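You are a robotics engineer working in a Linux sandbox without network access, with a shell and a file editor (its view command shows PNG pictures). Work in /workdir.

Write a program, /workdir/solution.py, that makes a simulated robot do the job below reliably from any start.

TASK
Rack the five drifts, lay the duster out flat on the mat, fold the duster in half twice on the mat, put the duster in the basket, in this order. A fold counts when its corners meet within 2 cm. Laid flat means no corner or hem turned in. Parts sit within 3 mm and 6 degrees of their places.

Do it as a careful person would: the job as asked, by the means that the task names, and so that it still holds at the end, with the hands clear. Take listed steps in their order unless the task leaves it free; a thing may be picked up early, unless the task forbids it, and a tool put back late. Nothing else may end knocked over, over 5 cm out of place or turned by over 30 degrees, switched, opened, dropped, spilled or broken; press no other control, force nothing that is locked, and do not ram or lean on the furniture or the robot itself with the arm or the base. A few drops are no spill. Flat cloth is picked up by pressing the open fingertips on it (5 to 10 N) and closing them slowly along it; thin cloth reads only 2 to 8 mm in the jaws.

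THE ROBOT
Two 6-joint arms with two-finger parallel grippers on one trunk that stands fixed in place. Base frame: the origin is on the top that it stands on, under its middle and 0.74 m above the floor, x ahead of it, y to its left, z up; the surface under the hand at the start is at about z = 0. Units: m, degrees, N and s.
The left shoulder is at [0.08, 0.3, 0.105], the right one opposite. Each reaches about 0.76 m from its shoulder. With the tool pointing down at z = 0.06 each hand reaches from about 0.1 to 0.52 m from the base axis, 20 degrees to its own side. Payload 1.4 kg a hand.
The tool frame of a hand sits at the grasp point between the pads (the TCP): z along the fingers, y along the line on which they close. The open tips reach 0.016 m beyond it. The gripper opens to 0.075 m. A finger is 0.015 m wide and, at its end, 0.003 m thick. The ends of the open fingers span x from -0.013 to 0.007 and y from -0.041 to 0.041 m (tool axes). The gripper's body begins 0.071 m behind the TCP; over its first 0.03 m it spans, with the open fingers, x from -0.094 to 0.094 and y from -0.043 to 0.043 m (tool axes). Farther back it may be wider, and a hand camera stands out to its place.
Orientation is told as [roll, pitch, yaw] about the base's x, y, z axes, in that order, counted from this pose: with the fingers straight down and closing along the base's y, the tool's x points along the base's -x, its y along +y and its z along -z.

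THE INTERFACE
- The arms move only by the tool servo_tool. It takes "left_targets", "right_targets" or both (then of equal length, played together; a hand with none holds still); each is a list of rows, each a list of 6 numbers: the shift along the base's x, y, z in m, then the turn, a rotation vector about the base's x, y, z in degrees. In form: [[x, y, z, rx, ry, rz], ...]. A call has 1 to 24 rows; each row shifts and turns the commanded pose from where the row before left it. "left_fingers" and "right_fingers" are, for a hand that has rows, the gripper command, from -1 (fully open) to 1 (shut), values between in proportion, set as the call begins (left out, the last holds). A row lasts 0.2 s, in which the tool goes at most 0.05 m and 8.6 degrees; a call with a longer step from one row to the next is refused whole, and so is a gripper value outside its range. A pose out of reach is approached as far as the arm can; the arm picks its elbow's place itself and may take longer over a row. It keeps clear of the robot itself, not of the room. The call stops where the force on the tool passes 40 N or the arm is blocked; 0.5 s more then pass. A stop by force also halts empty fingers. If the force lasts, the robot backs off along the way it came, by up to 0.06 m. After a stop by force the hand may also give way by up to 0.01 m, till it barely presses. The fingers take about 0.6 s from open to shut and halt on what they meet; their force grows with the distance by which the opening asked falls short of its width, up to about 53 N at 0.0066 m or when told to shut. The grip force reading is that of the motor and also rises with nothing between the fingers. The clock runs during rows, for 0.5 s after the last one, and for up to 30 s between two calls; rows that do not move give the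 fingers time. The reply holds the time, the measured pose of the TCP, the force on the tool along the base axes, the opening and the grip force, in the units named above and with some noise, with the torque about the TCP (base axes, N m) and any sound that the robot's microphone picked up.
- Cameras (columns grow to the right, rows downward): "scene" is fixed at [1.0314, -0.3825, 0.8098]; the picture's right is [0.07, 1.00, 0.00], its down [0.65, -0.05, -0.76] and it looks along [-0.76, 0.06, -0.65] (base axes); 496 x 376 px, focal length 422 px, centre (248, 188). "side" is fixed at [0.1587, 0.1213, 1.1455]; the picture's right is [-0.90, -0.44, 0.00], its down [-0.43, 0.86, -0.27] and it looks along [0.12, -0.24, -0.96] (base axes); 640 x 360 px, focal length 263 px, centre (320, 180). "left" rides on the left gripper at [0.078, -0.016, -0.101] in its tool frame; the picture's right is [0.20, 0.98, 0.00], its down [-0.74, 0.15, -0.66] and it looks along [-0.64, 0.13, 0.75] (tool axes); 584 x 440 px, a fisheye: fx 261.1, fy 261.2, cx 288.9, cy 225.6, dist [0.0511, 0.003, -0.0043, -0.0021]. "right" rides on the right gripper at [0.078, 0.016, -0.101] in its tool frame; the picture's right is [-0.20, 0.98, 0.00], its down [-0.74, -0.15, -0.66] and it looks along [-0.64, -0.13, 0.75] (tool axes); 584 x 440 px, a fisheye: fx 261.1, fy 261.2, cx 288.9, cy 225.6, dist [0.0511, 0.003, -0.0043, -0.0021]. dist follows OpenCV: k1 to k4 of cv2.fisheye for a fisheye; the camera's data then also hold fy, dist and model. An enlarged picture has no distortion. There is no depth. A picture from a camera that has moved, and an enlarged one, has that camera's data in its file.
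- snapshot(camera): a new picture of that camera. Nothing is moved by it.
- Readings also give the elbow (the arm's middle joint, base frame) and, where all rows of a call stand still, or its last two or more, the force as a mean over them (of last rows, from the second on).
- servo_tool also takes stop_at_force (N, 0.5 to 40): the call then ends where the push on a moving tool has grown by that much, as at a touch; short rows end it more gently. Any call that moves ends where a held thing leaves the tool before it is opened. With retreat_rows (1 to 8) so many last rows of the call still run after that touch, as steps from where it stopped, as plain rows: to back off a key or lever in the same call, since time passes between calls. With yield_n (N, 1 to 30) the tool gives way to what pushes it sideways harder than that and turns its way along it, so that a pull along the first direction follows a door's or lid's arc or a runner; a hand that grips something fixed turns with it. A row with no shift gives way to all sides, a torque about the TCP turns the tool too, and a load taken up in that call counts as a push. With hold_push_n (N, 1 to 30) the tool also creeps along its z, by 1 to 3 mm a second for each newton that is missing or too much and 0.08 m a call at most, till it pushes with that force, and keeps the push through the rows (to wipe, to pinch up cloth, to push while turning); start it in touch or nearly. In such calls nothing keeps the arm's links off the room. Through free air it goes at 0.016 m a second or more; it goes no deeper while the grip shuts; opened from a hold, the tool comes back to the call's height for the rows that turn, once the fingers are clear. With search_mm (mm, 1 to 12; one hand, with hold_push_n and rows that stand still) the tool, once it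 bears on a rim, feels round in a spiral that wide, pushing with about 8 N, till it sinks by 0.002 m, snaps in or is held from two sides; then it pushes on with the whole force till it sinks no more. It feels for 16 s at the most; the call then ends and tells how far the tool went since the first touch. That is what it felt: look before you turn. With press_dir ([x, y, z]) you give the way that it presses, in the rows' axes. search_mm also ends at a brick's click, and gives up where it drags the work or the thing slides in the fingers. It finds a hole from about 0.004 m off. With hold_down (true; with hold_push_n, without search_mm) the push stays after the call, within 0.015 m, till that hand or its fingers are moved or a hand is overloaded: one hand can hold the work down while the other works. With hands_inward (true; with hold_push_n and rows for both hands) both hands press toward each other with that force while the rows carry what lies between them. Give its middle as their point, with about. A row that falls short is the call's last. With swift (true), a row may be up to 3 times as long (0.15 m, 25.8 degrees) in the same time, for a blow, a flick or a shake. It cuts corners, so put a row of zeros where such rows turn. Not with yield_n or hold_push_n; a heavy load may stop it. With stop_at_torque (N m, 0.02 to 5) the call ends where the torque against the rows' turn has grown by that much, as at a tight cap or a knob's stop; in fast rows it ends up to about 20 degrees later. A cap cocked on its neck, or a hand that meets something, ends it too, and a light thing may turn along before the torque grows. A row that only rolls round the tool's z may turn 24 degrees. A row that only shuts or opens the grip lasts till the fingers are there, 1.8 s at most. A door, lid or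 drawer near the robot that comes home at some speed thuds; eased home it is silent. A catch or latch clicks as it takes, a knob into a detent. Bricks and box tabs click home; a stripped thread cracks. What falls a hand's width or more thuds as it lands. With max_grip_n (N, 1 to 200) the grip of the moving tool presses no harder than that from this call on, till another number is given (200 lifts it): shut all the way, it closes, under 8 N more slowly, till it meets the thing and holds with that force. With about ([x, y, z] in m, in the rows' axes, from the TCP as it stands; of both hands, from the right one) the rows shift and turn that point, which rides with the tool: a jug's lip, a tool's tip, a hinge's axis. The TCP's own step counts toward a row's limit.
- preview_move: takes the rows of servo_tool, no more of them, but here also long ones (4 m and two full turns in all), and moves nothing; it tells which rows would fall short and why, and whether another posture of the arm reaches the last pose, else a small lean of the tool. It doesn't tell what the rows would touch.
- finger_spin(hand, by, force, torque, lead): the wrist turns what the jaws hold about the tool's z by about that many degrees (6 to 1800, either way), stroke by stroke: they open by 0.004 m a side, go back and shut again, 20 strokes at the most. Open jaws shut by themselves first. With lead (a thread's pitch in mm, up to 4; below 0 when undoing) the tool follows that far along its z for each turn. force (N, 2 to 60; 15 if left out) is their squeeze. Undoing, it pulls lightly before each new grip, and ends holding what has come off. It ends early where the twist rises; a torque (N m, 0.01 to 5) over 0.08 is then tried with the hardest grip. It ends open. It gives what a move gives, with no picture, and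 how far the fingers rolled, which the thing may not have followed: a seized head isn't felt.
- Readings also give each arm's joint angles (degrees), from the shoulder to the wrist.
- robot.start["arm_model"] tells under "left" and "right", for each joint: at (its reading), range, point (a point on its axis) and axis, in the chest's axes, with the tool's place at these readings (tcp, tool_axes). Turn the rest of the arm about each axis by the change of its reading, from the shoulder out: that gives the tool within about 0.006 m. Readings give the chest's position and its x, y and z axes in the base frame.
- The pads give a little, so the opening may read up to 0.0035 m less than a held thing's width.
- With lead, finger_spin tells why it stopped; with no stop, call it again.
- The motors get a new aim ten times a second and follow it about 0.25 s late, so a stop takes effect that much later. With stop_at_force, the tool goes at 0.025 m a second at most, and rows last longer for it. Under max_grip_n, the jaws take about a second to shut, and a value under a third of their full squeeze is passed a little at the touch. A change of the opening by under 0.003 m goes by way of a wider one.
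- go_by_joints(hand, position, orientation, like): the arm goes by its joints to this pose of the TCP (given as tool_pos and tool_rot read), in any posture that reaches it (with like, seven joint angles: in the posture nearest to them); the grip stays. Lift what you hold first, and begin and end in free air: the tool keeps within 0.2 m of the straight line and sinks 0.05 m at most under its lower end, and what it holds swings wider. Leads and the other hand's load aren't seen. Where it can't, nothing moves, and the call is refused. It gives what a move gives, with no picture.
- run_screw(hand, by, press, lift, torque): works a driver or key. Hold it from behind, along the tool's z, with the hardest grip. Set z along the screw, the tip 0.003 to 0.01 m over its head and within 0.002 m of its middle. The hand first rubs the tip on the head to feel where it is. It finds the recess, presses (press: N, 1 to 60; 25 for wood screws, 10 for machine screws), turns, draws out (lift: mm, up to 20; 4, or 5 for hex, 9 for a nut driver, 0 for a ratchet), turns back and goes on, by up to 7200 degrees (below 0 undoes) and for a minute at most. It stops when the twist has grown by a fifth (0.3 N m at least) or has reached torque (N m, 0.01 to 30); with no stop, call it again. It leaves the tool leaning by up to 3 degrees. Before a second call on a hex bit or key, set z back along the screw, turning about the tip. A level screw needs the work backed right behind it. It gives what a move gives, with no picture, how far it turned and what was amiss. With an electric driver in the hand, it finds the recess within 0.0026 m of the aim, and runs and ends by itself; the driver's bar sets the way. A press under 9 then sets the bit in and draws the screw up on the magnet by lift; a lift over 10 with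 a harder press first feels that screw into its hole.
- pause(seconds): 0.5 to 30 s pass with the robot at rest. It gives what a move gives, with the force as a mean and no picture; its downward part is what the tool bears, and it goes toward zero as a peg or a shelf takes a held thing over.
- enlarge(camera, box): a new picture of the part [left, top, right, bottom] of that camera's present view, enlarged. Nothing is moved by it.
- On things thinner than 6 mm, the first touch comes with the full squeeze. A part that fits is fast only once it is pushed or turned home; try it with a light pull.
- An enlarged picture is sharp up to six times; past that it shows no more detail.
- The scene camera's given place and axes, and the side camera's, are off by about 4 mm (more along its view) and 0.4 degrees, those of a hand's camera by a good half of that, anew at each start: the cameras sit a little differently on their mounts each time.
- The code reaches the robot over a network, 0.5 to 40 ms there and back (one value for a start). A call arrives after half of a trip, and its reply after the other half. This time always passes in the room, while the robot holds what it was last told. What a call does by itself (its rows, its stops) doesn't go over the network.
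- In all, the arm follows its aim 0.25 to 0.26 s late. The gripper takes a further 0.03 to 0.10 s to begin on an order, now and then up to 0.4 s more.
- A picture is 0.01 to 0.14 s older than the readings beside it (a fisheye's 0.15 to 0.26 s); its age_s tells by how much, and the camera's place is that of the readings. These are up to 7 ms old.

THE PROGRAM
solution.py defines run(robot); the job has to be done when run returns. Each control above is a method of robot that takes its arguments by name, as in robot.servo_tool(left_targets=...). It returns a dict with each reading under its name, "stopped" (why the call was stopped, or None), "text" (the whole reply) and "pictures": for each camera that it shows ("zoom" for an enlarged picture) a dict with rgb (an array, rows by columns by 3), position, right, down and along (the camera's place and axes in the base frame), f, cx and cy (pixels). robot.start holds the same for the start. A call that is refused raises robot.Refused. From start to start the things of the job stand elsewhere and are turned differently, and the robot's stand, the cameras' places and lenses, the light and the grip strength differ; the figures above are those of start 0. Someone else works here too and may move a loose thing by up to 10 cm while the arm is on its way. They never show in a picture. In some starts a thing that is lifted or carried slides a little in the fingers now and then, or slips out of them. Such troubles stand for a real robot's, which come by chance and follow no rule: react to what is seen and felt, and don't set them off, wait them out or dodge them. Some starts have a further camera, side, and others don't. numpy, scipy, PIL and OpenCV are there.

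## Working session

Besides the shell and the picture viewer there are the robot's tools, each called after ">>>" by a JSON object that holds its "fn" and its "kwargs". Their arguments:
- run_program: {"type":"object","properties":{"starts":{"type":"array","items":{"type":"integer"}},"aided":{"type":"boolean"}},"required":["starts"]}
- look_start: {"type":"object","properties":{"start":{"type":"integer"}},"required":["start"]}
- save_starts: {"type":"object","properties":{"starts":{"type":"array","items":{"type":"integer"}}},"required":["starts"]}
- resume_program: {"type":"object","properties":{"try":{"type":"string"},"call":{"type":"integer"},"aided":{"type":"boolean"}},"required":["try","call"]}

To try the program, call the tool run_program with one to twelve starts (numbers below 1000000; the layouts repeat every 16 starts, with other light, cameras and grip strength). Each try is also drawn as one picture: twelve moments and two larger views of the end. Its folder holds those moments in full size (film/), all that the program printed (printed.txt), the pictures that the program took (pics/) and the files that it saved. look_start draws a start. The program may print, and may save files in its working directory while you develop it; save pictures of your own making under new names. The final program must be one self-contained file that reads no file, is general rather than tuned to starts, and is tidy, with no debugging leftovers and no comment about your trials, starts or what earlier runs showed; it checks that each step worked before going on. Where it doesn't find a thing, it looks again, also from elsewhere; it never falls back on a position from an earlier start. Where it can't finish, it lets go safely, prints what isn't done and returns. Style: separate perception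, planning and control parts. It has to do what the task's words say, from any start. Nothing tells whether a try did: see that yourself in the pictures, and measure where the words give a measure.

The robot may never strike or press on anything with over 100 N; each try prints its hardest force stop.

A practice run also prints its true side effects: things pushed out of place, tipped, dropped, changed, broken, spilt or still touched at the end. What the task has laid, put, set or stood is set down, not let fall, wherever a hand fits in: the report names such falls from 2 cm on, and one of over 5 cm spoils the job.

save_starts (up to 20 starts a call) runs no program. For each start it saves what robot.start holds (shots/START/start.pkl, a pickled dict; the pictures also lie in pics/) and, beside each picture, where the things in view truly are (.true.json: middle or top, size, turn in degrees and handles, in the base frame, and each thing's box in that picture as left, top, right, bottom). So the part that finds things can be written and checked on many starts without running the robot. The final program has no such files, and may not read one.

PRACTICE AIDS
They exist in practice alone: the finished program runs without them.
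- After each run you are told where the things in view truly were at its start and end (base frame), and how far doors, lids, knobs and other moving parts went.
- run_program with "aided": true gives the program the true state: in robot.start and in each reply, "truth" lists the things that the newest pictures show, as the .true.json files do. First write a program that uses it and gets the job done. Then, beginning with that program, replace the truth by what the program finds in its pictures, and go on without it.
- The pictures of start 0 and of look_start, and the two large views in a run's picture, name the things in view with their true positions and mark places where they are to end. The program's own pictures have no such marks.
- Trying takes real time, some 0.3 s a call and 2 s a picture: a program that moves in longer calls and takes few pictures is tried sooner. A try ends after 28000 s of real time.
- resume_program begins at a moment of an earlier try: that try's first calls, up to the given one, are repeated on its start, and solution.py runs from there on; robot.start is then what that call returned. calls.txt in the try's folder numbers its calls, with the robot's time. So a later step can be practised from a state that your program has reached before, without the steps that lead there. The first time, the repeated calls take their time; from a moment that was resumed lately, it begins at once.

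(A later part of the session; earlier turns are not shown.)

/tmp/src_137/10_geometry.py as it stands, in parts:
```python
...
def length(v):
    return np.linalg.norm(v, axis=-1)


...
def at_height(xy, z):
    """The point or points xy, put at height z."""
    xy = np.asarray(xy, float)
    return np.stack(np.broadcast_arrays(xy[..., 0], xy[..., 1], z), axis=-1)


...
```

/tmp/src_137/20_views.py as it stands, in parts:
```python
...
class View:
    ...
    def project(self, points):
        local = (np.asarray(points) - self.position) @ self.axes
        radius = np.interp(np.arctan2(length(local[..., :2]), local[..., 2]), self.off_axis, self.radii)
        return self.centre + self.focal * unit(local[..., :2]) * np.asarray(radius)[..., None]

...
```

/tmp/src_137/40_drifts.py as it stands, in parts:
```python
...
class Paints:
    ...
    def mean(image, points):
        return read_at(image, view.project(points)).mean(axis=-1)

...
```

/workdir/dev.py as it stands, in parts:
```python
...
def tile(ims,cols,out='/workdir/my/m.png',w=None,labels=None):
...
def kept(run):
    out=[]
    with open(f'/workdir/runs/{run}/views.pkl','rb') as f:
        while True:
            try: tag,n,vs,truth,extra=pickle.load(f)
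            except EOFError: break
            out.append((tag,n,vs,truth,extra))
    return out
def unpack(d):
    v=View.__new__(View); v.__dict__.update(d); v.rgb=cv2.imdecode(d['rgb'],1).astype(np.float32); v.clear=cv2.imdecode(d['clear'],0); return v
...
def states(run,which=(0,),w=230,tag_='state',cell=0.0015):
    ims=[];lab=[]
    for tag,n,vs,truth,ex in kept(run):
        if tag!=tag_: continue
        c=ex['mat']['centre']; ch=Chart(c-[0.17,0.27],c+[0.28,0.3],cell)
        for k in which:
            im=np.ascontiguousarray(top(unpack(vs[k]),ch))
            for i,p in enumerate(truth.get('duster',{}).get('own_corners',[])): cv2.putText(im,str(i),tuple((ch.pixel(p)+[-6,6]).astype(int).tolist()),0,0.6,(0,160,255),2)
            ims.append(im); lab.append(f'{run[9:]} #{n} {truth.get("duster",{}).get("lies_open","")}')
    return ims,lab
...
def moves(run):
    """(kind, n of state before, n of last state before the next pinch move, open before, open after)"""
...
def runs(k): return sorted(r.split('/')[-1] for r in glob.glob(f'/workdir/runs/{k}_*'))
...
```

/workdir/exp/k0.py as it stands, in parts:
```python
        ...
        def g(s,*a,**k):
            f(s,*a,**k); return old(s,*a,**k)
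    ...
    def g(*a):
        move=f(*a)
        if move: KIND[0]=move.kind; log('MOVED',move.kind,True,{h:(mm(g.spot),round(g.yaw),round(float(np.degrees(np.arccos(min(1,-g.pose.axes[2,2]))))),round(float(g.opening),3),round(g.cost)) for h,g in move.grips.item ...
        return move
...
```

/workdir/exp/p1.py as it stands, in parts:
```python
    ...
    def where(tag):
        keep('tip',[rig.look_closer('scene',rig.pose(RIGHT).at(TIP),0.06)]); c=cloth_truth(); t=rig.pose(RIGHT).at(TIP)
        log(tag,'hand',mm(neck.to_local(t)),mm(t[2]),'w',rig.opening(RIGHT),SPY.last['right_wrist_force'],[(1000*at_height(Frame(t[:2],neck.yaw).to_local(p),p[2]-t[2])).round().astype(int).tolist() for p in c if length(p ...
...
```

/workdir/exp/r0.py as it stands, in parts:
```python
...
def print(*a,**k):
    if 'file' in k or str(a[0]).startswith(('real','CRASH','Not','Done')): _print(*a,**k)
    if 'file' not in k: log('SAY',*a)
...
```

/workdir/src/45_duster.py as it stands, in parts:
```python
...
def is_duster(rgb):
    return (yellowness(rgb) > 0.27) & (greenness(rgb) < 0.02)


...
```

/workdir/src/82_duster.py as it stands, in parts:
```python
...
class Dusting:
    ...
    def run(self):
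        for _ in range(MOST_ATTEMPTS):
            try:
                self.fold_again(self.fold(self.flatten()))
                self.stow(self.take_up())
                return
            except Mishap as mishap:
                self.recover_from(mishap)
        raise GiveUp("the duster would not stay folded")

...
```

View /workdir/my/m.png

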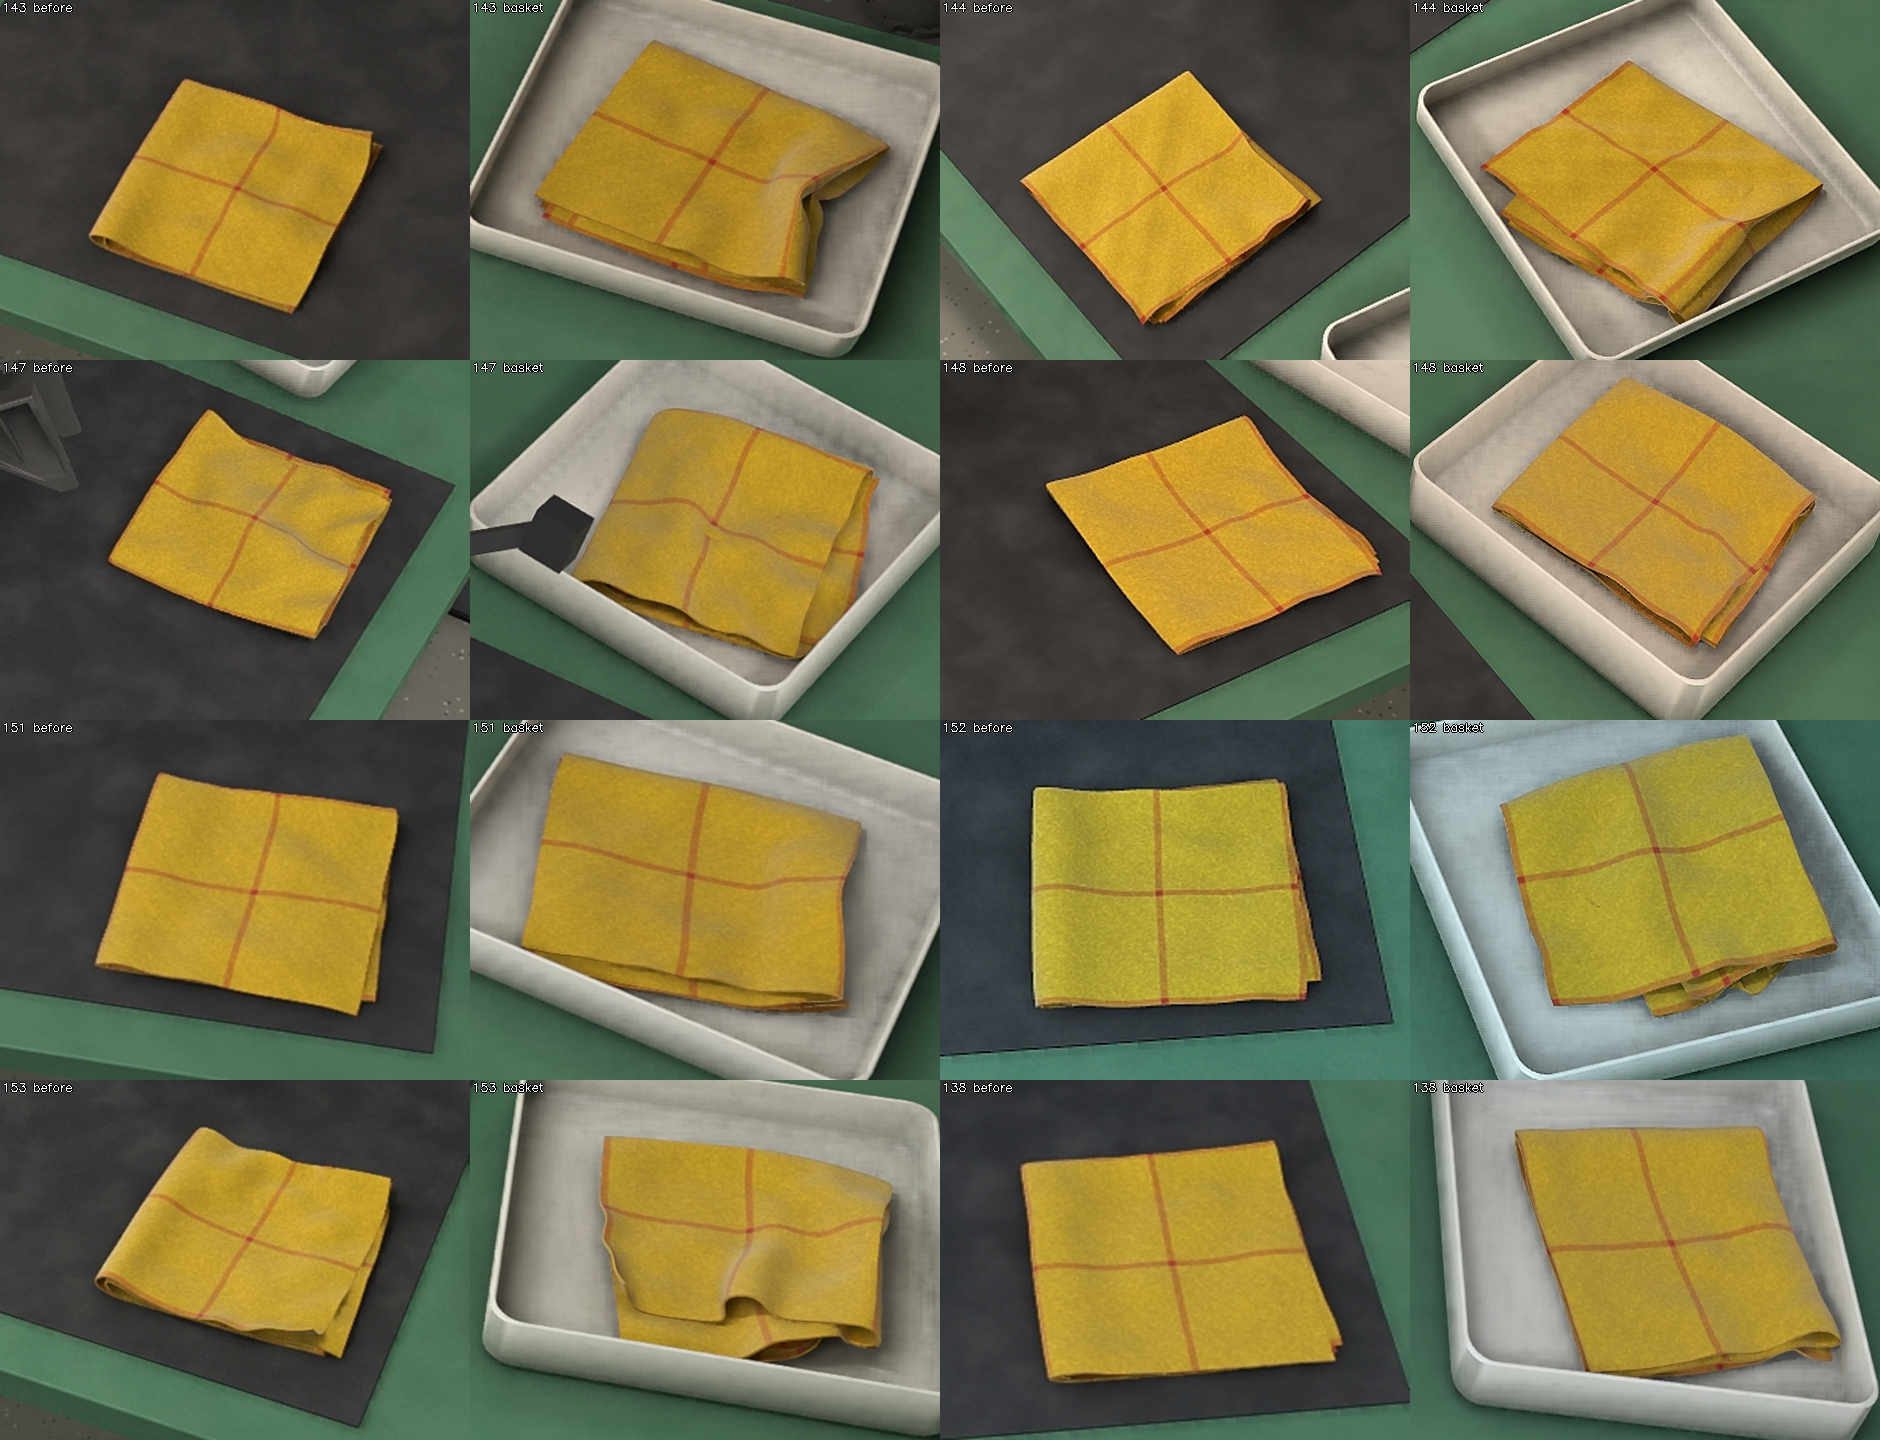

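```bash
cd /workdir && python3 - <<'F'
from dev import *
I=[];L=[]
def crop(v,c,r,size=(300,240)):
    p=v.project(c[None]+np.array([[a,b,0] for a in (-r,r) for b in (-r,r)])); lo=p.min(0).astype(int).clip(0); hi=p.max(0).astype(int)
    return cv2.resize(v.rgb[lo[1]:hi[1],lo[0]:hi[0]],size,interpolation=cv2.INTER_CUBIC)
for run in runs('138')+runs('139'):
    K=kept(run)
    for j,(tag,n,vs,tr,ex) in enumerate(K):
        if tag=='fold':
            t0,n0,vs0,tr0,ex0=[k for k in K[:j] if k[0]=='state'][-1]
            c=np.array(tr0['duster']['own_corners']); idx=[np.argmax(c[:,:2]@d) for d in ([-1,1],[1,1],[1,-1],[-1,-1])]
            h=np.array(tr['duster']['own_corners'])[idx]; c=c[idx]
            q=[np.array(k[3]['duster']['own_corners'])[idx] for k in K[j+1:j+3] if k[0]=='fold_again']
            f=lambda a:(1000*a).round().astype(int).tolist()
            print(run[9:],''.join(m[0][0] for m in moves(run) if m[1][0]<n0)[-5:],'flat z',f(c[:,2]),'sides',f(length(c-np.roll(c,-1,0))),'| A-B',f(h[0]-h[1]),'D-C',f(h[3]-h[2]),'z',f(h[:,2]),'|',*[str(f(x-at_height(x[1,:2],0.0))).replace(' ','') for x in q[:1]])
            if run[9:] in('151','152','153','146'):
                I+=[crop(unpack(vs0[0]),c[0],0.05),crop(unpack(vs0[0]),c[3],0.05),crop(unpack(vs[0]),h[1],0.05),crop(unpack(vs[0]),h[2],0.05)]; L+=[run[9:]+x for x in (' A flat',' D flat',' AB',' CD')]
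tile(I,4,labels=L)
F
```

```text
136 ttdeh flat z [7, 16, 4, 14] sides [311, 312, 314, 301] | A-B [-11, 20, -15] D-C [4, 14, 0] z [4, 19, 4, 4] | [[-18,18,4],[0,0,11],[-5,13,13],[9,-26,13]]
137 etdeh flat z [11, 1, 1, 13] sides [308, 312, 314, 312] | A-B [4, 6, -2] D-C [1, 3, -1] z [4, 6, 5, 4] | [[3,4,4],[0,0,6],[-1,7,15],[11,-10,16]]
138 tde flat z [4, 1, 6, 4] sides [314, 317, 315, 316] | A-B [2, -5, 0] D-C [-1, -6, -3] z [4, 4, 7, 4] | [[2,-5,4],[0,0,4],[-1,-7,7],[3,-12,10]]
140 ttde flat z [4, 4, 12, 4] sides [316, 314, 314, 302] | A-B [-2, -4, -1] D-C [-2, -2, -8] z [4, 5, 14, 6] | [[-1,-3,4],[0,0,5],[-11,20,4],[4,13,4]]
143 tdefh flat z [4, 8, 2, 6] sides [316, 315, 317, 312] | A-B [1, 1, -6] D-C [-1, -2, -1] z [4, 10, 5, 4] | [[1,1,4],[0,0,7],[-2,8,9],[8,0,12]]
144 dedeh flat z [11, 9, 9, 5] sides [312, 312, 317, 311] | A-B [4, -4, -7] D-C [0, -6, -3] z [4, 11, 13, 10] | [[4,-3,4],[0,0,6],[-2,2,7],[10,-3,10]]
146 tdehh flat z [7, 1, 7, 15] sides [317, 311, 313, 310] | A-B [-4, 9, -4] D-C [3, 9, -13] z [4, 8, 17, 4] | [[-4,8,4],[0,0,7],[-11,18,4],[1,-14,16]]
147 ttdeh flat z [4, 4, 3, 5] sides [313, 311, 315, 312] | A-B [2, -8, 1] D-C [-2, -8, 1] z [11, 10, 9, 10] | [[3,-6,9],[0,0,9],[-3,-2,18],[10,-6,11]]
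148 ttde flat z [8, 4, 1, 5] sides [316, 317, 315, 314] | A-B [-1, 3, 0] D-C [0, 2, -5] z [4, 4, 9, 4] | [[-1,3,4],[0,0,4],[-3,5,13],[11,-26,6]]
148 eftde flat z [13, 3, 10, 4] sides [313, 313, 311, 312] | A-B [1, -3, -1] D-C [5, -6, -8] z [4, 5, 17, 9] | [[2,-3,4],[0,0,5],[-7,1,6],[8,-6,8]]
151 tdehh flat z [4, 4, 1, 4] sides [315, 313, 315, 312] | A-B [-11, -26, -1] D-C [-2, -6, -1] z [23, 24, 5, 4] | [[-8,-24,18],[0,0,13],[1,3,23],[14,-7,23]]
152 dehhh flat z [4, 1, 4, 4] sides [314, 312, 316, 304] | A-B [-23, -5, -1] D-C [0, -1, -2] z [17, 18, 8, 6] | [[-9,-13,7],[0,0,5],[4,4,9],[15,-6,6]]
153 etdeh flat z [7, 5, 11, 18] sides [313, 314, 312, 312] | A-B [-2, 1, -6] D-C [3, 1, -15] z [4, 10, 19, 4] | [[-2,1,4],[0,0,5],[-1,4,5],[4,-21,30]]
```

View /workdir/my/m.png

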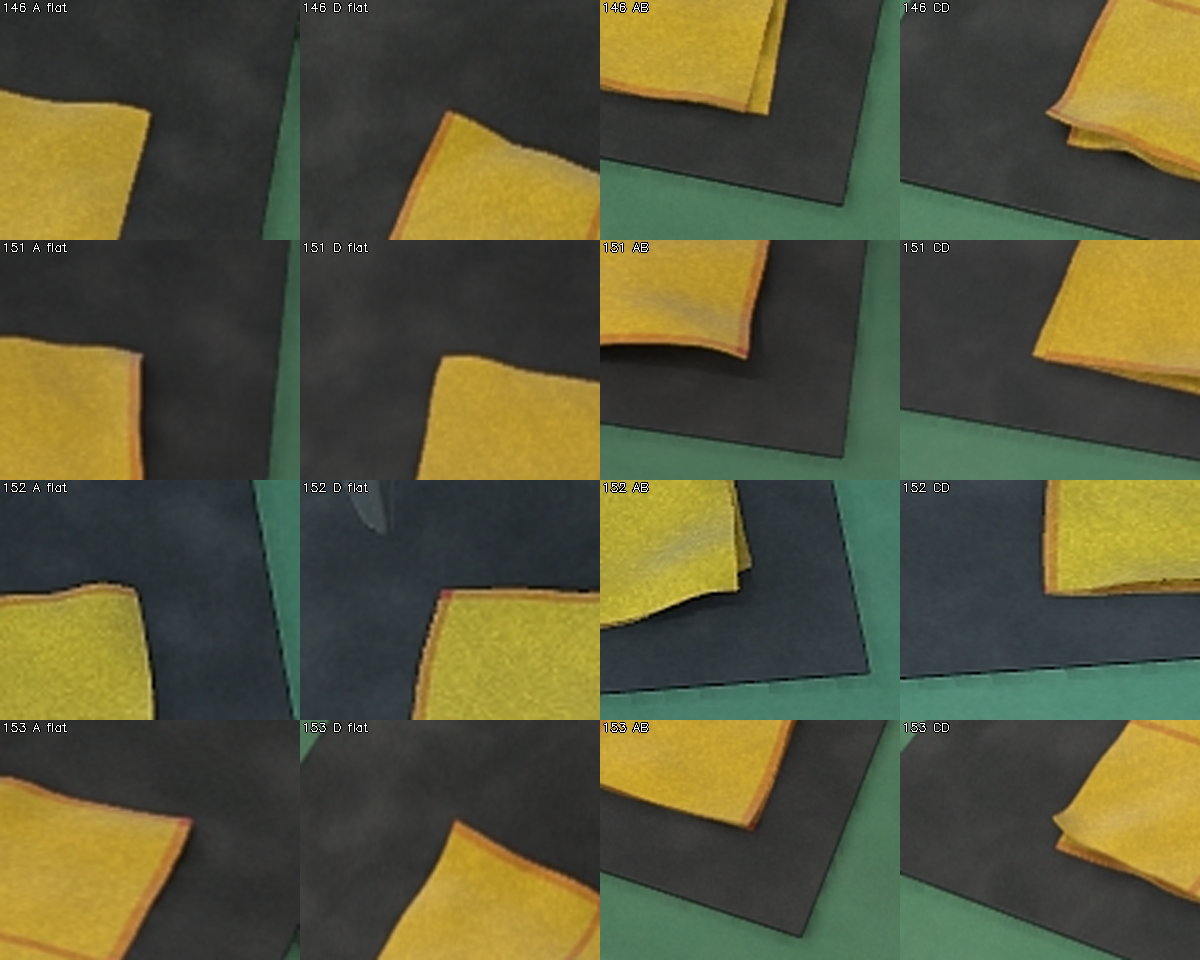

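```bash
cd /workdir; python3 - <<'F'
from dev import *
I=[];L=[]
def crop(v,c,r,size=(620,430)):
    p=v.project(c[None]+np.array([[a,b,0] for a in (-r,r) for b in (-r,r)])); lo=p.min(0).astype(int).clip(0); hi=p.max(0).astype(int)
    im=v.rgb[lo[1]:hi[1],lo[0]:hi[0]]; m=is_duster(im); g=im[...,0]+im[...,1]; g=(g-np.median(g[m]))*2.2+150
    return cv2.resize(np.where(m[...,None],g[...,None]*[1,0.9,0.4],im),size,interpolation=cv2.INTER_CUBIC)
for run in ['138_start136','138_start137','139_start146','139_start153','139_start151','139_start152','139_start143','139_start144','139_start147']:
    K=kept(run)
    j=[k[0] for k in K].index('fold')
    t0,n0,vs0,tr0,ex0=[k for k in K[:j] if k[0]=='state'][-1]
    c=np.array(tr0['duster']['own_corners'])
    I.append(crop(unpack(vs0[0]),c.mean(0),0.17)); L.append(run[9:]+f' top {tr0["duster"]["top_z"]}')
tile(I,3,labels=L)
F
```

```text
(no output)
```

View /workdir/my/m.png

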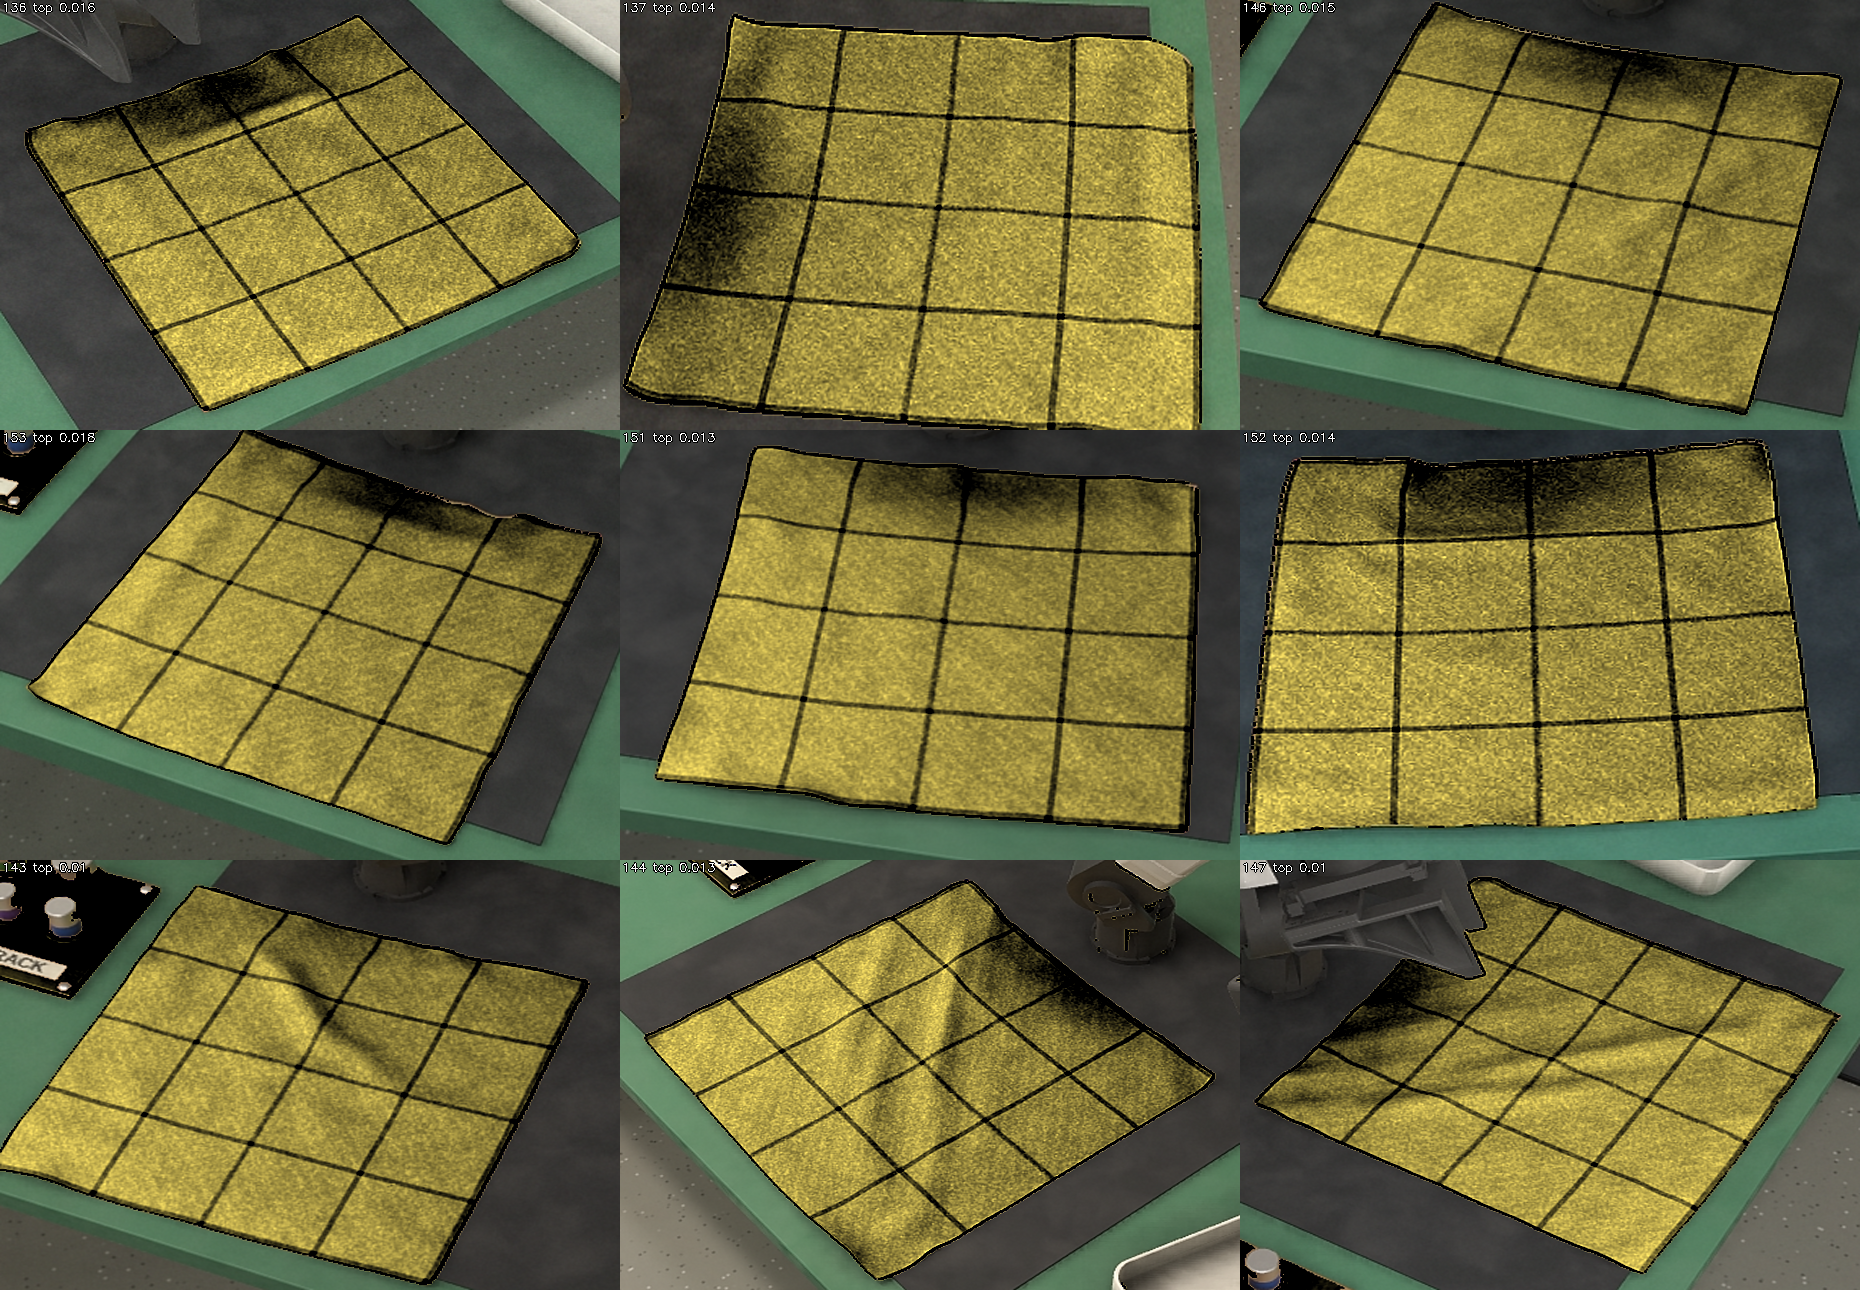

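```bash
cd /workdir && cat exp/s4.py; for r in $(ls runs | grep -E "^1(2[2-9]|3[0-6])_"); do echo $r $(python3 - <<F
from dev import *
print(''.join(k[0][0] for k in kept('$r')))
F
) $(grep -E "shut|BASKET|SCOOPED" runs/$r/log.txt | sed 's/.*shut {.right.: //; s/.*max/max/' | tr '\n' ' '); done
```

```text
VAR=dict(side=0.03,k=dict(tilt=7,roll=8))
REF=[None]
def rel(tag=''):
    c=np.array(SPY.truth['duster']['own_corners'])
    if REF[0] is None: REF[0]=(c[:,2].argsort(),c.mean(axis=0)[:2])
    c=c[REF[0][0]]; m=c.mean(axis=0)[:2]
    log(tag,(1000*(c-at_height(m,0.0))).round().astype(int).tolist(),'max',round(1000*max(length(a-b) for a in c for b in c)))
def sweep(D,edge,d,yaw,opening=0.066,depth=0.056,push=8,tilt=5,steps=6,pre=0.017,extra=0.004,roll=0.0):
    rig=D.rig; P=dict(PINCH_PUSH,hold_push_n=push)
    pose=within_reach(RIGHT,Pose.placing(TIP,at_height(edge+(depth-opening/2)*d,CLOTH_LEVEL),leaning(tilt,bearing(d))@attitude(yaw)))
    D.hover_over({RIGHT:pose},JAW_SPAN)
    D.touch_down({RIGHT:pose},opening); rig.hold([RIGHT],rows=5,**P)
    def tl(pic=False):
        if pic: keep('z',[View(SPY.enlarge(camera=RIGHT,box=[199,125,379,261])['pictures']['zoom'])])
        i=(rig.pose(RIGHT).at(TIP)[:2]-edge)@d; w=rig.opening(RIGHT)
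        (rel if pic else log)(f"tilt {np.degrees(np.arcsin(rig.pose(RIGHT).axes[:2,2]@d)):.1f} in {1000*(i+w/2):.0f} z {1000*rig.pose(RIGHT).at(TIP)[2]:.1f} w {1000*w:.1f} g {SPY.last['right_grasp_force']}")
    rig.hold([RIGHT],rows=2,shift=pre*d,**P)
    for k in range(1,steps+1):
        r=rig.servo({RIGHT:[[*(d*opening/2/steps),0,*(-across(d)*roll/steps),0]]},opening*(1-k/steps),**P); rig.arms[RIGHT].take_readings(r)
        if k>=steps-3: tl(k!=steps-2)
    if extra: rig.hold([RIGHT],rows=3,opening=0.0,shift=extra*d); tl()
    D.holding.add(RIGHT); D.lift([RIGHT],0.025,opening=0.0); tl(True)
def main(robot):
    log(VAR)
    D=setup(robot); rig=D.rig; o=D.survey(FOLDED_LEVEL); PHASE[0]='x'; rel('start')
    def Z(tag='',p=None): keep('z',[rig.look_closer('scene',rig.pose(RIGHT).at(TIP)*[1,1,0.5] if p is None else at_height(p,0.01),0.15)]); rel(f'{tag} w {rig.opening(RIGHT)}')
    d=heading(o.yaw()); m=o.middle+VAR.get('side',0.015)*across(d); edge=m-o.extent(m,-d)*d; d=heading(o.yaw()+VAR.get('d',0))
    sweep(D,edge,d,bearing(d)+90,**VAR.get('k',{}))
    if VAR.get('stop'): return
    rig.withdraw({LEFT: overlooking(LEFT, 45)})
    st,c=stowing(rig.pose(RIGHT),o.outermost(45),D.basket)
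    D.carry(st[:5]); Z(); D.carry(st[5:])
    D.release([RIGHT],0.025); Z('end',D.basket.frame.centre)
122_start122 szzzzzzzzzzzzzz
123_start122 szzzzzz
124_start122 szzzzzzz
125_start122 fb (0.0078, 50.1)} max 10 xy 8 max 22 xy 21
126_start122 szzzzzz
127_start122 szzzzzz
128_start122 szzzz
129_start122 szzzz
130_start122 szzzzzz
131_start122 zzzzzz
132_start122 fb max 12 xy 11 max 10 xy 10
133_start122 fb max 15 xy 14 max 24 xy 24
134_start122 fb max 15 xy 14 max 26 xy 26
135_start122 fb (0.0034, 51.9)} max 9 xy 8 max 16 xy 15
136_start122 fb (0.0038, 51.9)} max 19 xy 15 max 20 xy 19
```

```bash
cd /workdir && python3 - <<'F'
from dev import *
I=[];L=[]
for run in ['122_start122','126_start122','127_start122','130_start122']:
    for tag,n,vs,tr,ex in kept(run):
        if tag=='z': I.append(cv2.resize(unpack(vs[0]).rgb,(300,226),interpolation=cv2.INTER_AREA)); L.append(f'{run[:3]} #{n}')
tile(I[:30],6,labels=L)
F
grep -h tilt runs/126*/log.txt runs/127*/log.txt | cut -c1-150
```

```text
[562s #21] tilt 3.7 in 58 z 3.9 w 33.2 g 3.4 [[1, -1, 4], [-1, 1, 7], [-1, 2, 9], [0, -3, 12]] max 8
[563s #22] tilt 4.1 in 60 z 4.0 w 22.1 g 0.0
[564s #24] tilt 4.1 in 60 z 4.1 w 12.8 g 21.5 [[-1, 1, 4], [-1, 2, 6], [-1, 3, 7], [2, -5, 10]] max 8
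[565s #26] tilt 3.2 in 56 z 4.4 w 4.1 g 43.7 [[-2, 1, 4], [-1, 2, 6], [-1, 2, 7], [3, -5, 10]] max 10
[566s #27] tilt 2.4 in 57 z 4.3 w 4.1 g 43.4
[571s #31] tilt 2.5 in 57 z 28.6 w 4.0 g 43.5 [[-3, 2, 4], [-2, 3, 6], [1, 2, 7], [3, -5, 10]] max 11
[562s #21] tilt 3.4 in 60 z 4.5 w 31.4 g 0.1 [[2, -1, 4], [-1, 2, 8], [-3, 3, 9], [3, -4, 11]] max 9
[563s #22] tilt 3.4 in 60 z 4.6 w 21.7 g 1.0
[563s #24] tilt 2.7 in 57 z 4.9 w 12.9 g 17.7 [[2, -1, 4], [-2, 2, 8], [-3, 4, 9], [2, -5, 11]] max 10
[565s #26] tilt 1.3 in 52 z 5.2 w 4.7 g 46.4 [[3, -1, 4], [-2, 3, 8], [-3, 4, 9], [2, -6, 12]] max 10
[566s #27] tilt 0.5 in 52 z 5.3 w 4.7 g 46.5
[571s #31] tilt 0.4 in 51 z 30.6 w 4.3 g 44.5 [[6, -2, 4], [-5, 3, 9], [-3, 3, 11], [3, -4, 12]] max 13
```

View /workdir/my/m.png

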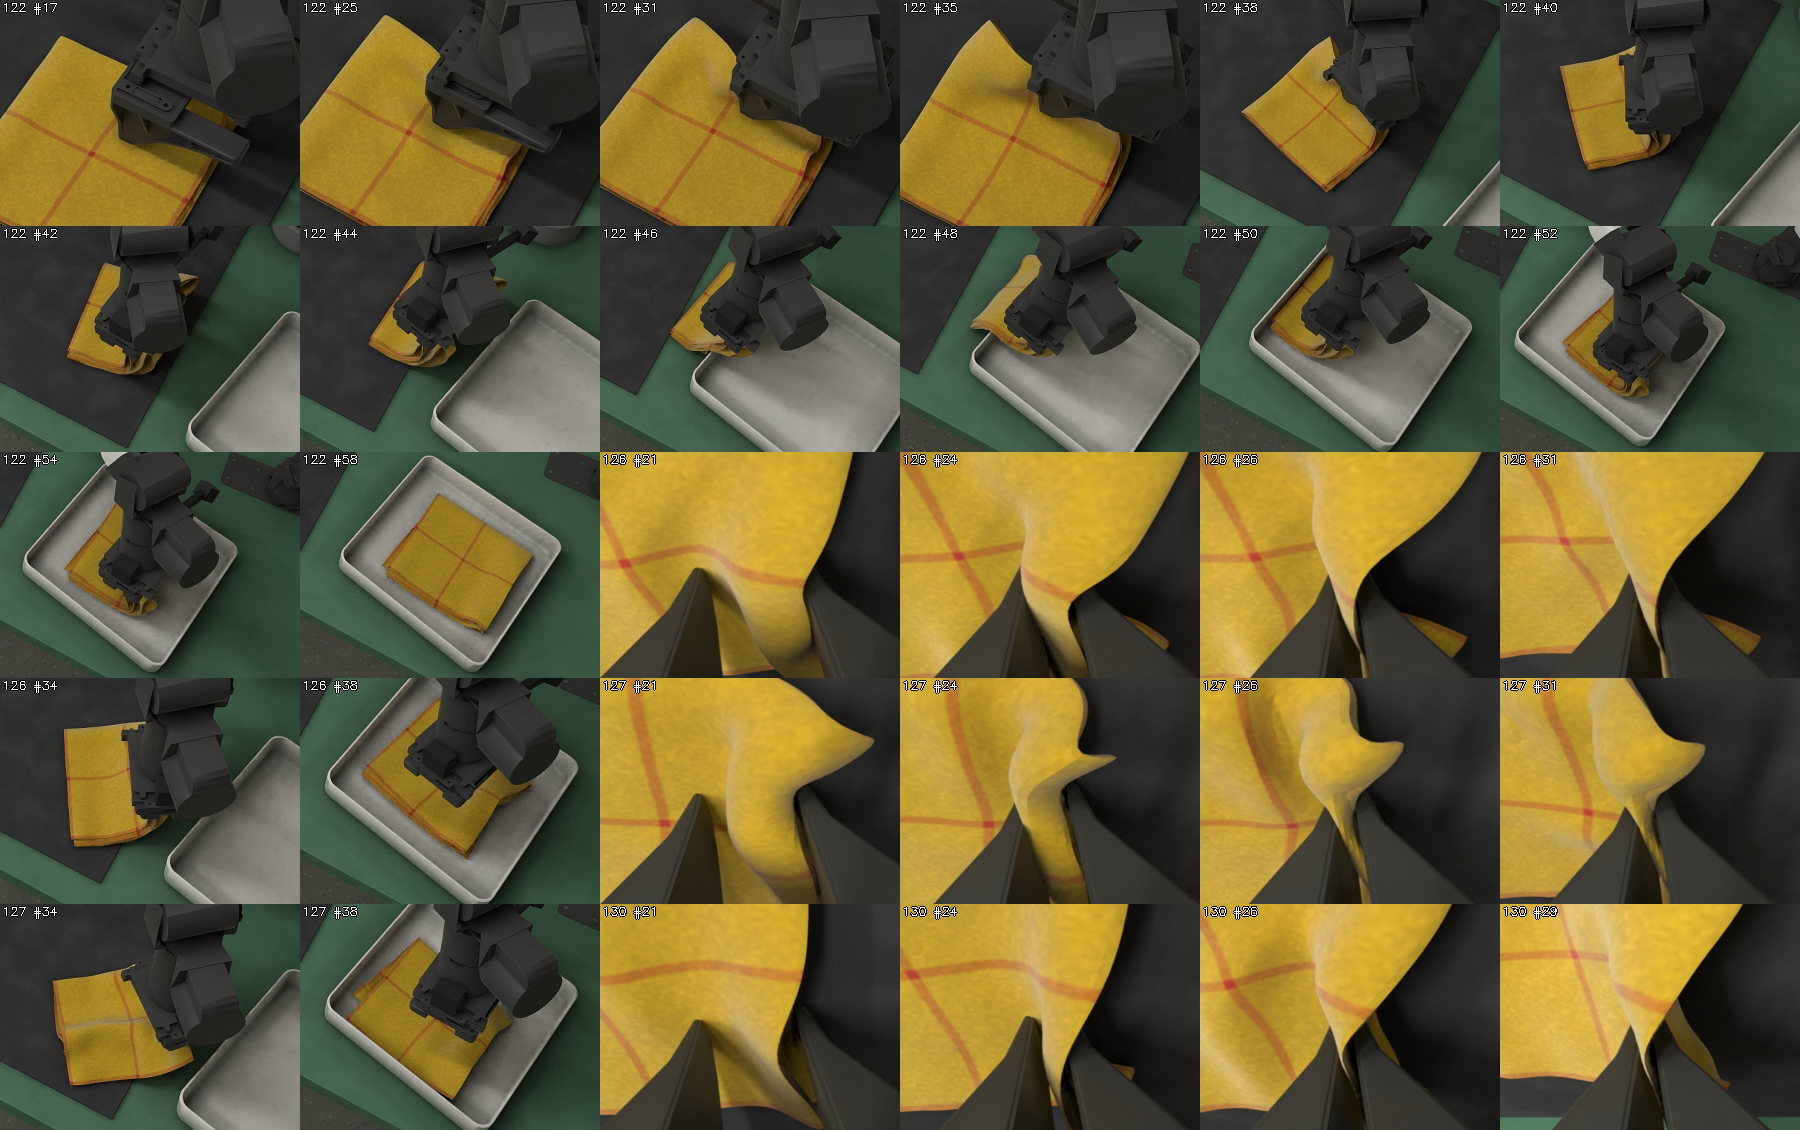

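```bash
cd /workdir && python3 - <<'F'
from dev import *
I=[];L=[]
for run in ['117_start122','118_start122','119_start122']:
    for tag,n,vs,tr,ex in kept(run):
        if tag=='z': I.append(cv2.resize(unpack(vs[0]).rgb,(270,204),interpolation=cv2.INTER_AREA)); L.append(f'{run[:3]} #{n}')
print(len(I)); tile(I[:42],7,labels=L)
F
cat exp/s3.py | head -60; grep -h -E "max|\{" runs/117*/log.txt runs/118*/log.txt | cut -c1-150
```

```text
41
VAR=dict(at='C',d=0,side=0.015,yaw=90,cuts=[5,7],k=dict(opening=0.074,depth=0.066,tilt=4,pre=0.018,steps=7,rows=1),first=[([-0.02,0.01],0.03,-25),([-0.02,0.04],0.03,-60),([0.0,0.08],0.04,-95)],dir=90,then=[([-0.17,-0.005],0.07,-90),([-0.11,-0.005],0.1,-90),([-0.05,-0.005],0.1,-90),([-0.01,-0.005],0.08,-90),([0.03,-0.005],0.018,-90)])
REF=[None]
def rel(tag=''):
    c=np.array(SPY.truth['duster']['own_corners'])
    if REF[0] is None: REF[0]=(c[:,2].argsort(),c.mean(axis=0)[:2])
    c=c[REF[0][0]]; m=c.mean(axis=0)[:2]
    log(tag,'mean',mm(m-REF[0][1]),(1000*(c-at_height(m,0.0))).round().astype(int).tolist(),'max',round(1000*max(length(a-b) for a in c for b in c)),SPY.truth['duster']['lies_open'])
def sweep(D,edge,d,yaw,opening=0.055,depth=0.043,push=8,tilt=5,steps=1,rows=6,share=1.0,pre=0.0):
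    rig=D.rig; P=dict(PINCH_PUSH,hold_push_n=push)
    pose=within_reach(RIGHT,Pose.placing(TIP,at_height(edge+(depth-opening/2)*d,CLOTH_LEVEL),leaning(tilt,bearing(d))@attitude(yaw)))
    D.hover_over({RIGHT:pose},JAW_SPAN)
    D.touch_down({RIGHT:pose},opening); rig.hold([RIGHT],rows=5,**P)
    def tl(pic=True):
        v=rig.look_closer('scene',rig.pose(RIGHT).at(TIP),0.1)
        if VAR.get('close'):
            for c in VAR['close']: keep('z',[rig.look_closer(c,rig.pose(RIGHT).at(TIP)+[0,0.01,0.005],0.05)])
        elif pic: keep('z',[v])
        i=(rig.pose(RIGHT).at(TIP)[:2]-edge)@d; w=rig.opening(RIGHT)
        rel(f"tilt {np.degrees(np.arcsin(rig.pose(RIGHT).axes[:2,2]@d)):.1f} out {1000*(i-w/2):.0f} in {1000*(i+w/2):.0f} z {1000*rig.pose(RIGHT).at(TIP)[2]:.1f} w {1000*w:.1f}")
    tl()
    if pre: rig.hold([RIGHT],rows=2,shift=pre*d,**P); tl(False)
    for k in range(1,steps+1):
        rig.hold([RIGHT],rows=rows,opening=opening*(1-k/steps),shift=share*d*opening/2/steps,**P); k==steps and tl()
    D.holding.add(RIGHT); D.lift([RIGHT],0.025,opening=0.0); tl()
def main(robot):
    log(VAR)
    D=setup(robot); rig=D.rig; o=D.survey(FOLDED_LEVEL); PHASE[0]='x'; rel('start')
    if LEFT in VAR.get('close',()): rig.travel({LEFT:holding_at(LEFT,np.array([0.25,-0.015]),0.075,-90,55,-90)},JAW_SPAN)
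    def Z(tag='',p=None): keep('z',[rig.look_closer('scene',rig.pose(RIGHT).at(TIP)*[1,1,0.5] if p is None else at_height(p,0.01),0.17)]); rel(tag)
    if VAR.get('at')=='O':
        corner=o.outermost(225); d=unit(o.middle-corner)
        sweep(D,corner,d,bearing(d)+90,**VAR.get('k',{}))
        if VAR.get('tow'):
            rig.withdraw({LEFT: overlooking(LEFT, 45)})
            st=stowing(rig.pose(RIGHT).at(TIP)[:2],bearing(-d),D.basket)
            for i in range(0,12,3): D.carry(st[i:i+3]); Z()
            D.release([RIGHT],0.025); rig.withdraw({RIGHT:lookout(RIGHT,D.mat)}); Z('end',D.basket.frame.centre)
    else:
        d=heading(VAR.get('d',90)+o.yaw()); m=o.middle+VAR.get('side',0)*across(d); edge=m-o.extent(m,-d)*d; yaw=VAR.get('yaw',0)+o.yaw()
        sweep(D,edge,d,yaw,**VAR.get('k',{})); c=rig.pose(RIGHT).at(TIP)[:2]
        rig.withdraw({LEFT: overlooking(LEFT, 45)})
        B=Frame(D.basket.frame.centre,VAR.get('dir',0)+wrap(D.basket.frame.yaw,90))
        st=[{RIGHT:holding_at(RIGHT,c+xy,z,yaw+t)} for xy,z,t in VAR.get('first',[])]+[{RIGHT:holding_at(RIGHT,B.to_base(xy),z,B.yaw+t,*l)} for xy,z,t,*l in VAR.get('then',[])]
        cuts=VAR.get('cuts',[4])
        for a,b in zip([0]+cuts,cuts+[99]): D.carry(st[a:b]); Z()
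        if VAR.get('then'): D.release([RIGHT],0.025); rig.withdraw({RIGHT:lookout(RIGHT,D.mat)}); Z('end',D.basket.frame.centre)
[542s #2] {'at': 'C', 'k': {'opening': 0.06, 'depth': 0.05, 'tilt': 4, 'pre': 0.01, 'steps': 3, 'rows': 2}, 'first': [([0, 0.03], 0.1, 0), ([0, 0.1], 
[543s #10] start mean [0.0, 0.0] [[2, -1, 4], [-2, 2, 8], [-3, 3, 9], [3, -4, 11]] max 9 0.27
[556s #16]   press {'right': ([315.1, -258.5, 5.5], 11.6, 3.5)}
[556s #17] tilt 3.5 out -11 in 49 z 5.5 w 59.9 mean [0.0, 0.0] [[2, -1, 4], [-2, 2, 8], [-3, 3, 9], [3, -4, 11]] max 9 0.27
[556s #18]   press {'right': ([316.0, -256.3, 5.2], 14.0, 2.6)}
[556s #19] tilt 2.6 out -8 in 52 z 5.2 w 59.7 mean [0.0, 0.0] [[2, -1, 4], [-2, 2, 8], [-3, 3, 9], [3, -4, 11]] max 9 0.27
[558s #21] tilt 2.5 out 11 in 50 z 5.5 w 39.5 mean [0.5, -0.3] [[1, 0, 4], [-2, 2, 8], [-4, 3, 9], [3, -4, 10]] max 10 0.26
[559s #23] tilt 1.6 out 28 in 51 z 6.0 w 22.5 mean [1.2, -0.8] [[3, -1, 4], [-2, 2, 7], [-3, 3, 9], [3, -5, 11]] max 10 0.23
[560s #25] tilt -0.4 out 35 in 45 z 6.4 w 9.6 mean [1.2, -2.3] [[3, 1, 4], [-2, 3, 7], [-3, 5, 8], [3, -8, 10]] max 14 0.23
[561s #27] tilt 0.7 out 45 in 54 z 31.3 w 8.2 mean [1.5, 1.8] [[3, -4, 4], [-2, 4, 6], [-4, 6, 7], [5, -5, 10]] max 15 0.21
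[568s #30]  mean [5.3, -2.3] [[-3, -8, 4], [-3, 7, 4], [-3, 9, 5], [10, -7, 16]] max 23 0.16
[569s #32]  mean [4.2, -9.0] [[-41, -35, 41], [13, 3, 63], [11, 8, 65], [18, 26, 88]] max 97 0.1
[571s #34]  mean [8.5, 46.8] [[-41, -28, 108], [9, -7, 138], [12, 9, 140], [18, 27, 165]] max 99 0.1
[574s #36]  mean [-22.8, 324.3] [[-46, -2, 90], [6, -10, 111], [12, 2, 115], [29, 9, 140]] max 91 0.11
[576s #38]  mean [-25.5, 326.0] [[-48, 9, 7], [3, -17, 23], [13, 4, 32], [30, 5, 50]] max 89 0.12
[578s #40]  mean [-15.5, 345.0] [[-64, 7, 5], [8, -18, 7], [24, 10, 23], [31, 3, 40]] max 101 0.2
[580s #42]  mean [-17.2, 296.0] [[-36, -4, 5], [16, -3, 5], [6, 13, 5], [13, -8, 7]] max 52 0.22
[581s #44]  mean [-26.2, 286.5] [[-34, -6, 7], [16, -1, 5], [5, 13, 5], [12, -6, 7]] max 50 0.23
[590s #48] end mean [-26.0, 289.2] [[-34, -7, 5], [16, -1, 5], [5, 13, 5], [13, -6, 7]] max 50 0.25
[542s #2] {'at': 'C', 'k': {'opening': 0.055, 'depth': 0.043, 'tilt': 5, 'pre': 0.012, 'steps': 3, 'rows': 2}, 'first': [([0, -0.08], 0.03, 20), ([0.0
[543s #10] start mean [0.0, 0.0] [[2, -1, 4], [-2, 2, 8], [-3, 3, 9], [3, -4, 11]] max 9 0.27
[556s #16]   press {'right': ([315.1, -263.1, 6.4], 11.9, 4.5)}
[556s #17] tilt 4.5 out -13 in 42 z 6.4 w 54.9 mean [0.0, 0.0] [[2, -1, 4], [-2, 2, 8], [-3, 3, 9], [3, -4, 11]] max 9 0.27
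[556s #18]   press {'right': ([315.5, -258.4, 5.9], 8.0, 3.4)}
[556s #19] tilt 3.4 out -8 in 47 z 5.9 w 54.8 mean [0.2, 0.0] [[2, -1, 4], [-2, 2, 8], [-3, 3, 9], [4, -4, 11]] max 9 0.27
[558s #21] tilt 3.0 out 8 in 44 z 6.1 w 35.9 mean [0.2, -0.8] [[2, 0, 4], [-2, 2, 8], [-3, 3, 10], [4, -6, 11]] max 11 0.26
[559s #23] tilt 2.2 out 23 in 39 z 6.8 w 15.9 mean [0.0, -1.8] [[2, 1, 4], [-2, 3, 8], [-3, 3, 10], [3, -8, 11]] max 13 0.24
[560s #25] tilt 0.1 out 29 in 35 z 7.3 w 6.2 mean [0.0, -4.5] [[3, 2, 4], [-1, 5, 8], [-4, 3, 9], [2, -10, 11]] max 16 0.23
[564s #29] tilt 1.3 out 34 in 37 z 33.8 w 3.1 mean [0.7, -5.8] [[3, 1, 4], [-2, 5, 8], [-4, 3, 9], [2, -10, 11]] max 16 0.22
[570s #32]  mean [-33.2, -60.5] [[4, 4, 4], [-3, 6, 8], [-5, 1, 10], [3, -11, 11]] max 18 0.22
[573s #34]  mean [-79.3, -112.0] [[0, 7, 4], [-6, 4, 9], [-5, -2, 10], [10, -9, 12]] max 20 0.22
[575s #36]  mean [-101.0, -147.0] [[-3, 6, 4], [-7, -1, 8], [-3, -4, 10], [13, -1, 12]] max 20 0.21
[577s #38]  mean [-126.0, -162.8] [[-2, 3, 4], [-4, -5, 7], [-1, -6, 9], [7, 7, 10]] max 17 0.23
[579s #40]  mean [-151.0, -131.7] [[4, -10, 4], [3, -16, 6], [-1, 2, 7], [-6, 23, 4]] max 40 0.22
[582s #42]  mean [-192.3, -16.5] [[9, -9, 4], [9, -14, 6], [-2, 2, 6], [-17, 21, 8]] max 44 0.21
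[583s #44]  mean [-197.8, 59.5] [[7, -12, 5], [6, -15, 8], [-1, 3, 5], [-11, 24, 4]] max 43 0.21
[585s #46]  mean [-180.3, 158.2] [[9, -7, 34], [7, -5, 39], [-3, -4, 26], [-14, 15, 21]] max 34 0.19
[587s #48]  mean [-171.2, 192.5] [[6, -14, 5], [5, -14, 9], [-2, 4, 7], [-10, 24, 7]] max 41 0.22
[588s #50]  mean [-165.0, 202.2] [[6, -14, 5], [6, -15, 9], [-2, 4, 7], [-10, 24, 7]] max 42 0.24
[602s #55] end mean [-165.0, 201.5] [[6, -14, 5], [6, -14, 9], [-2, 4, 7], [-10, 24, 7]] max 41 0.28
```

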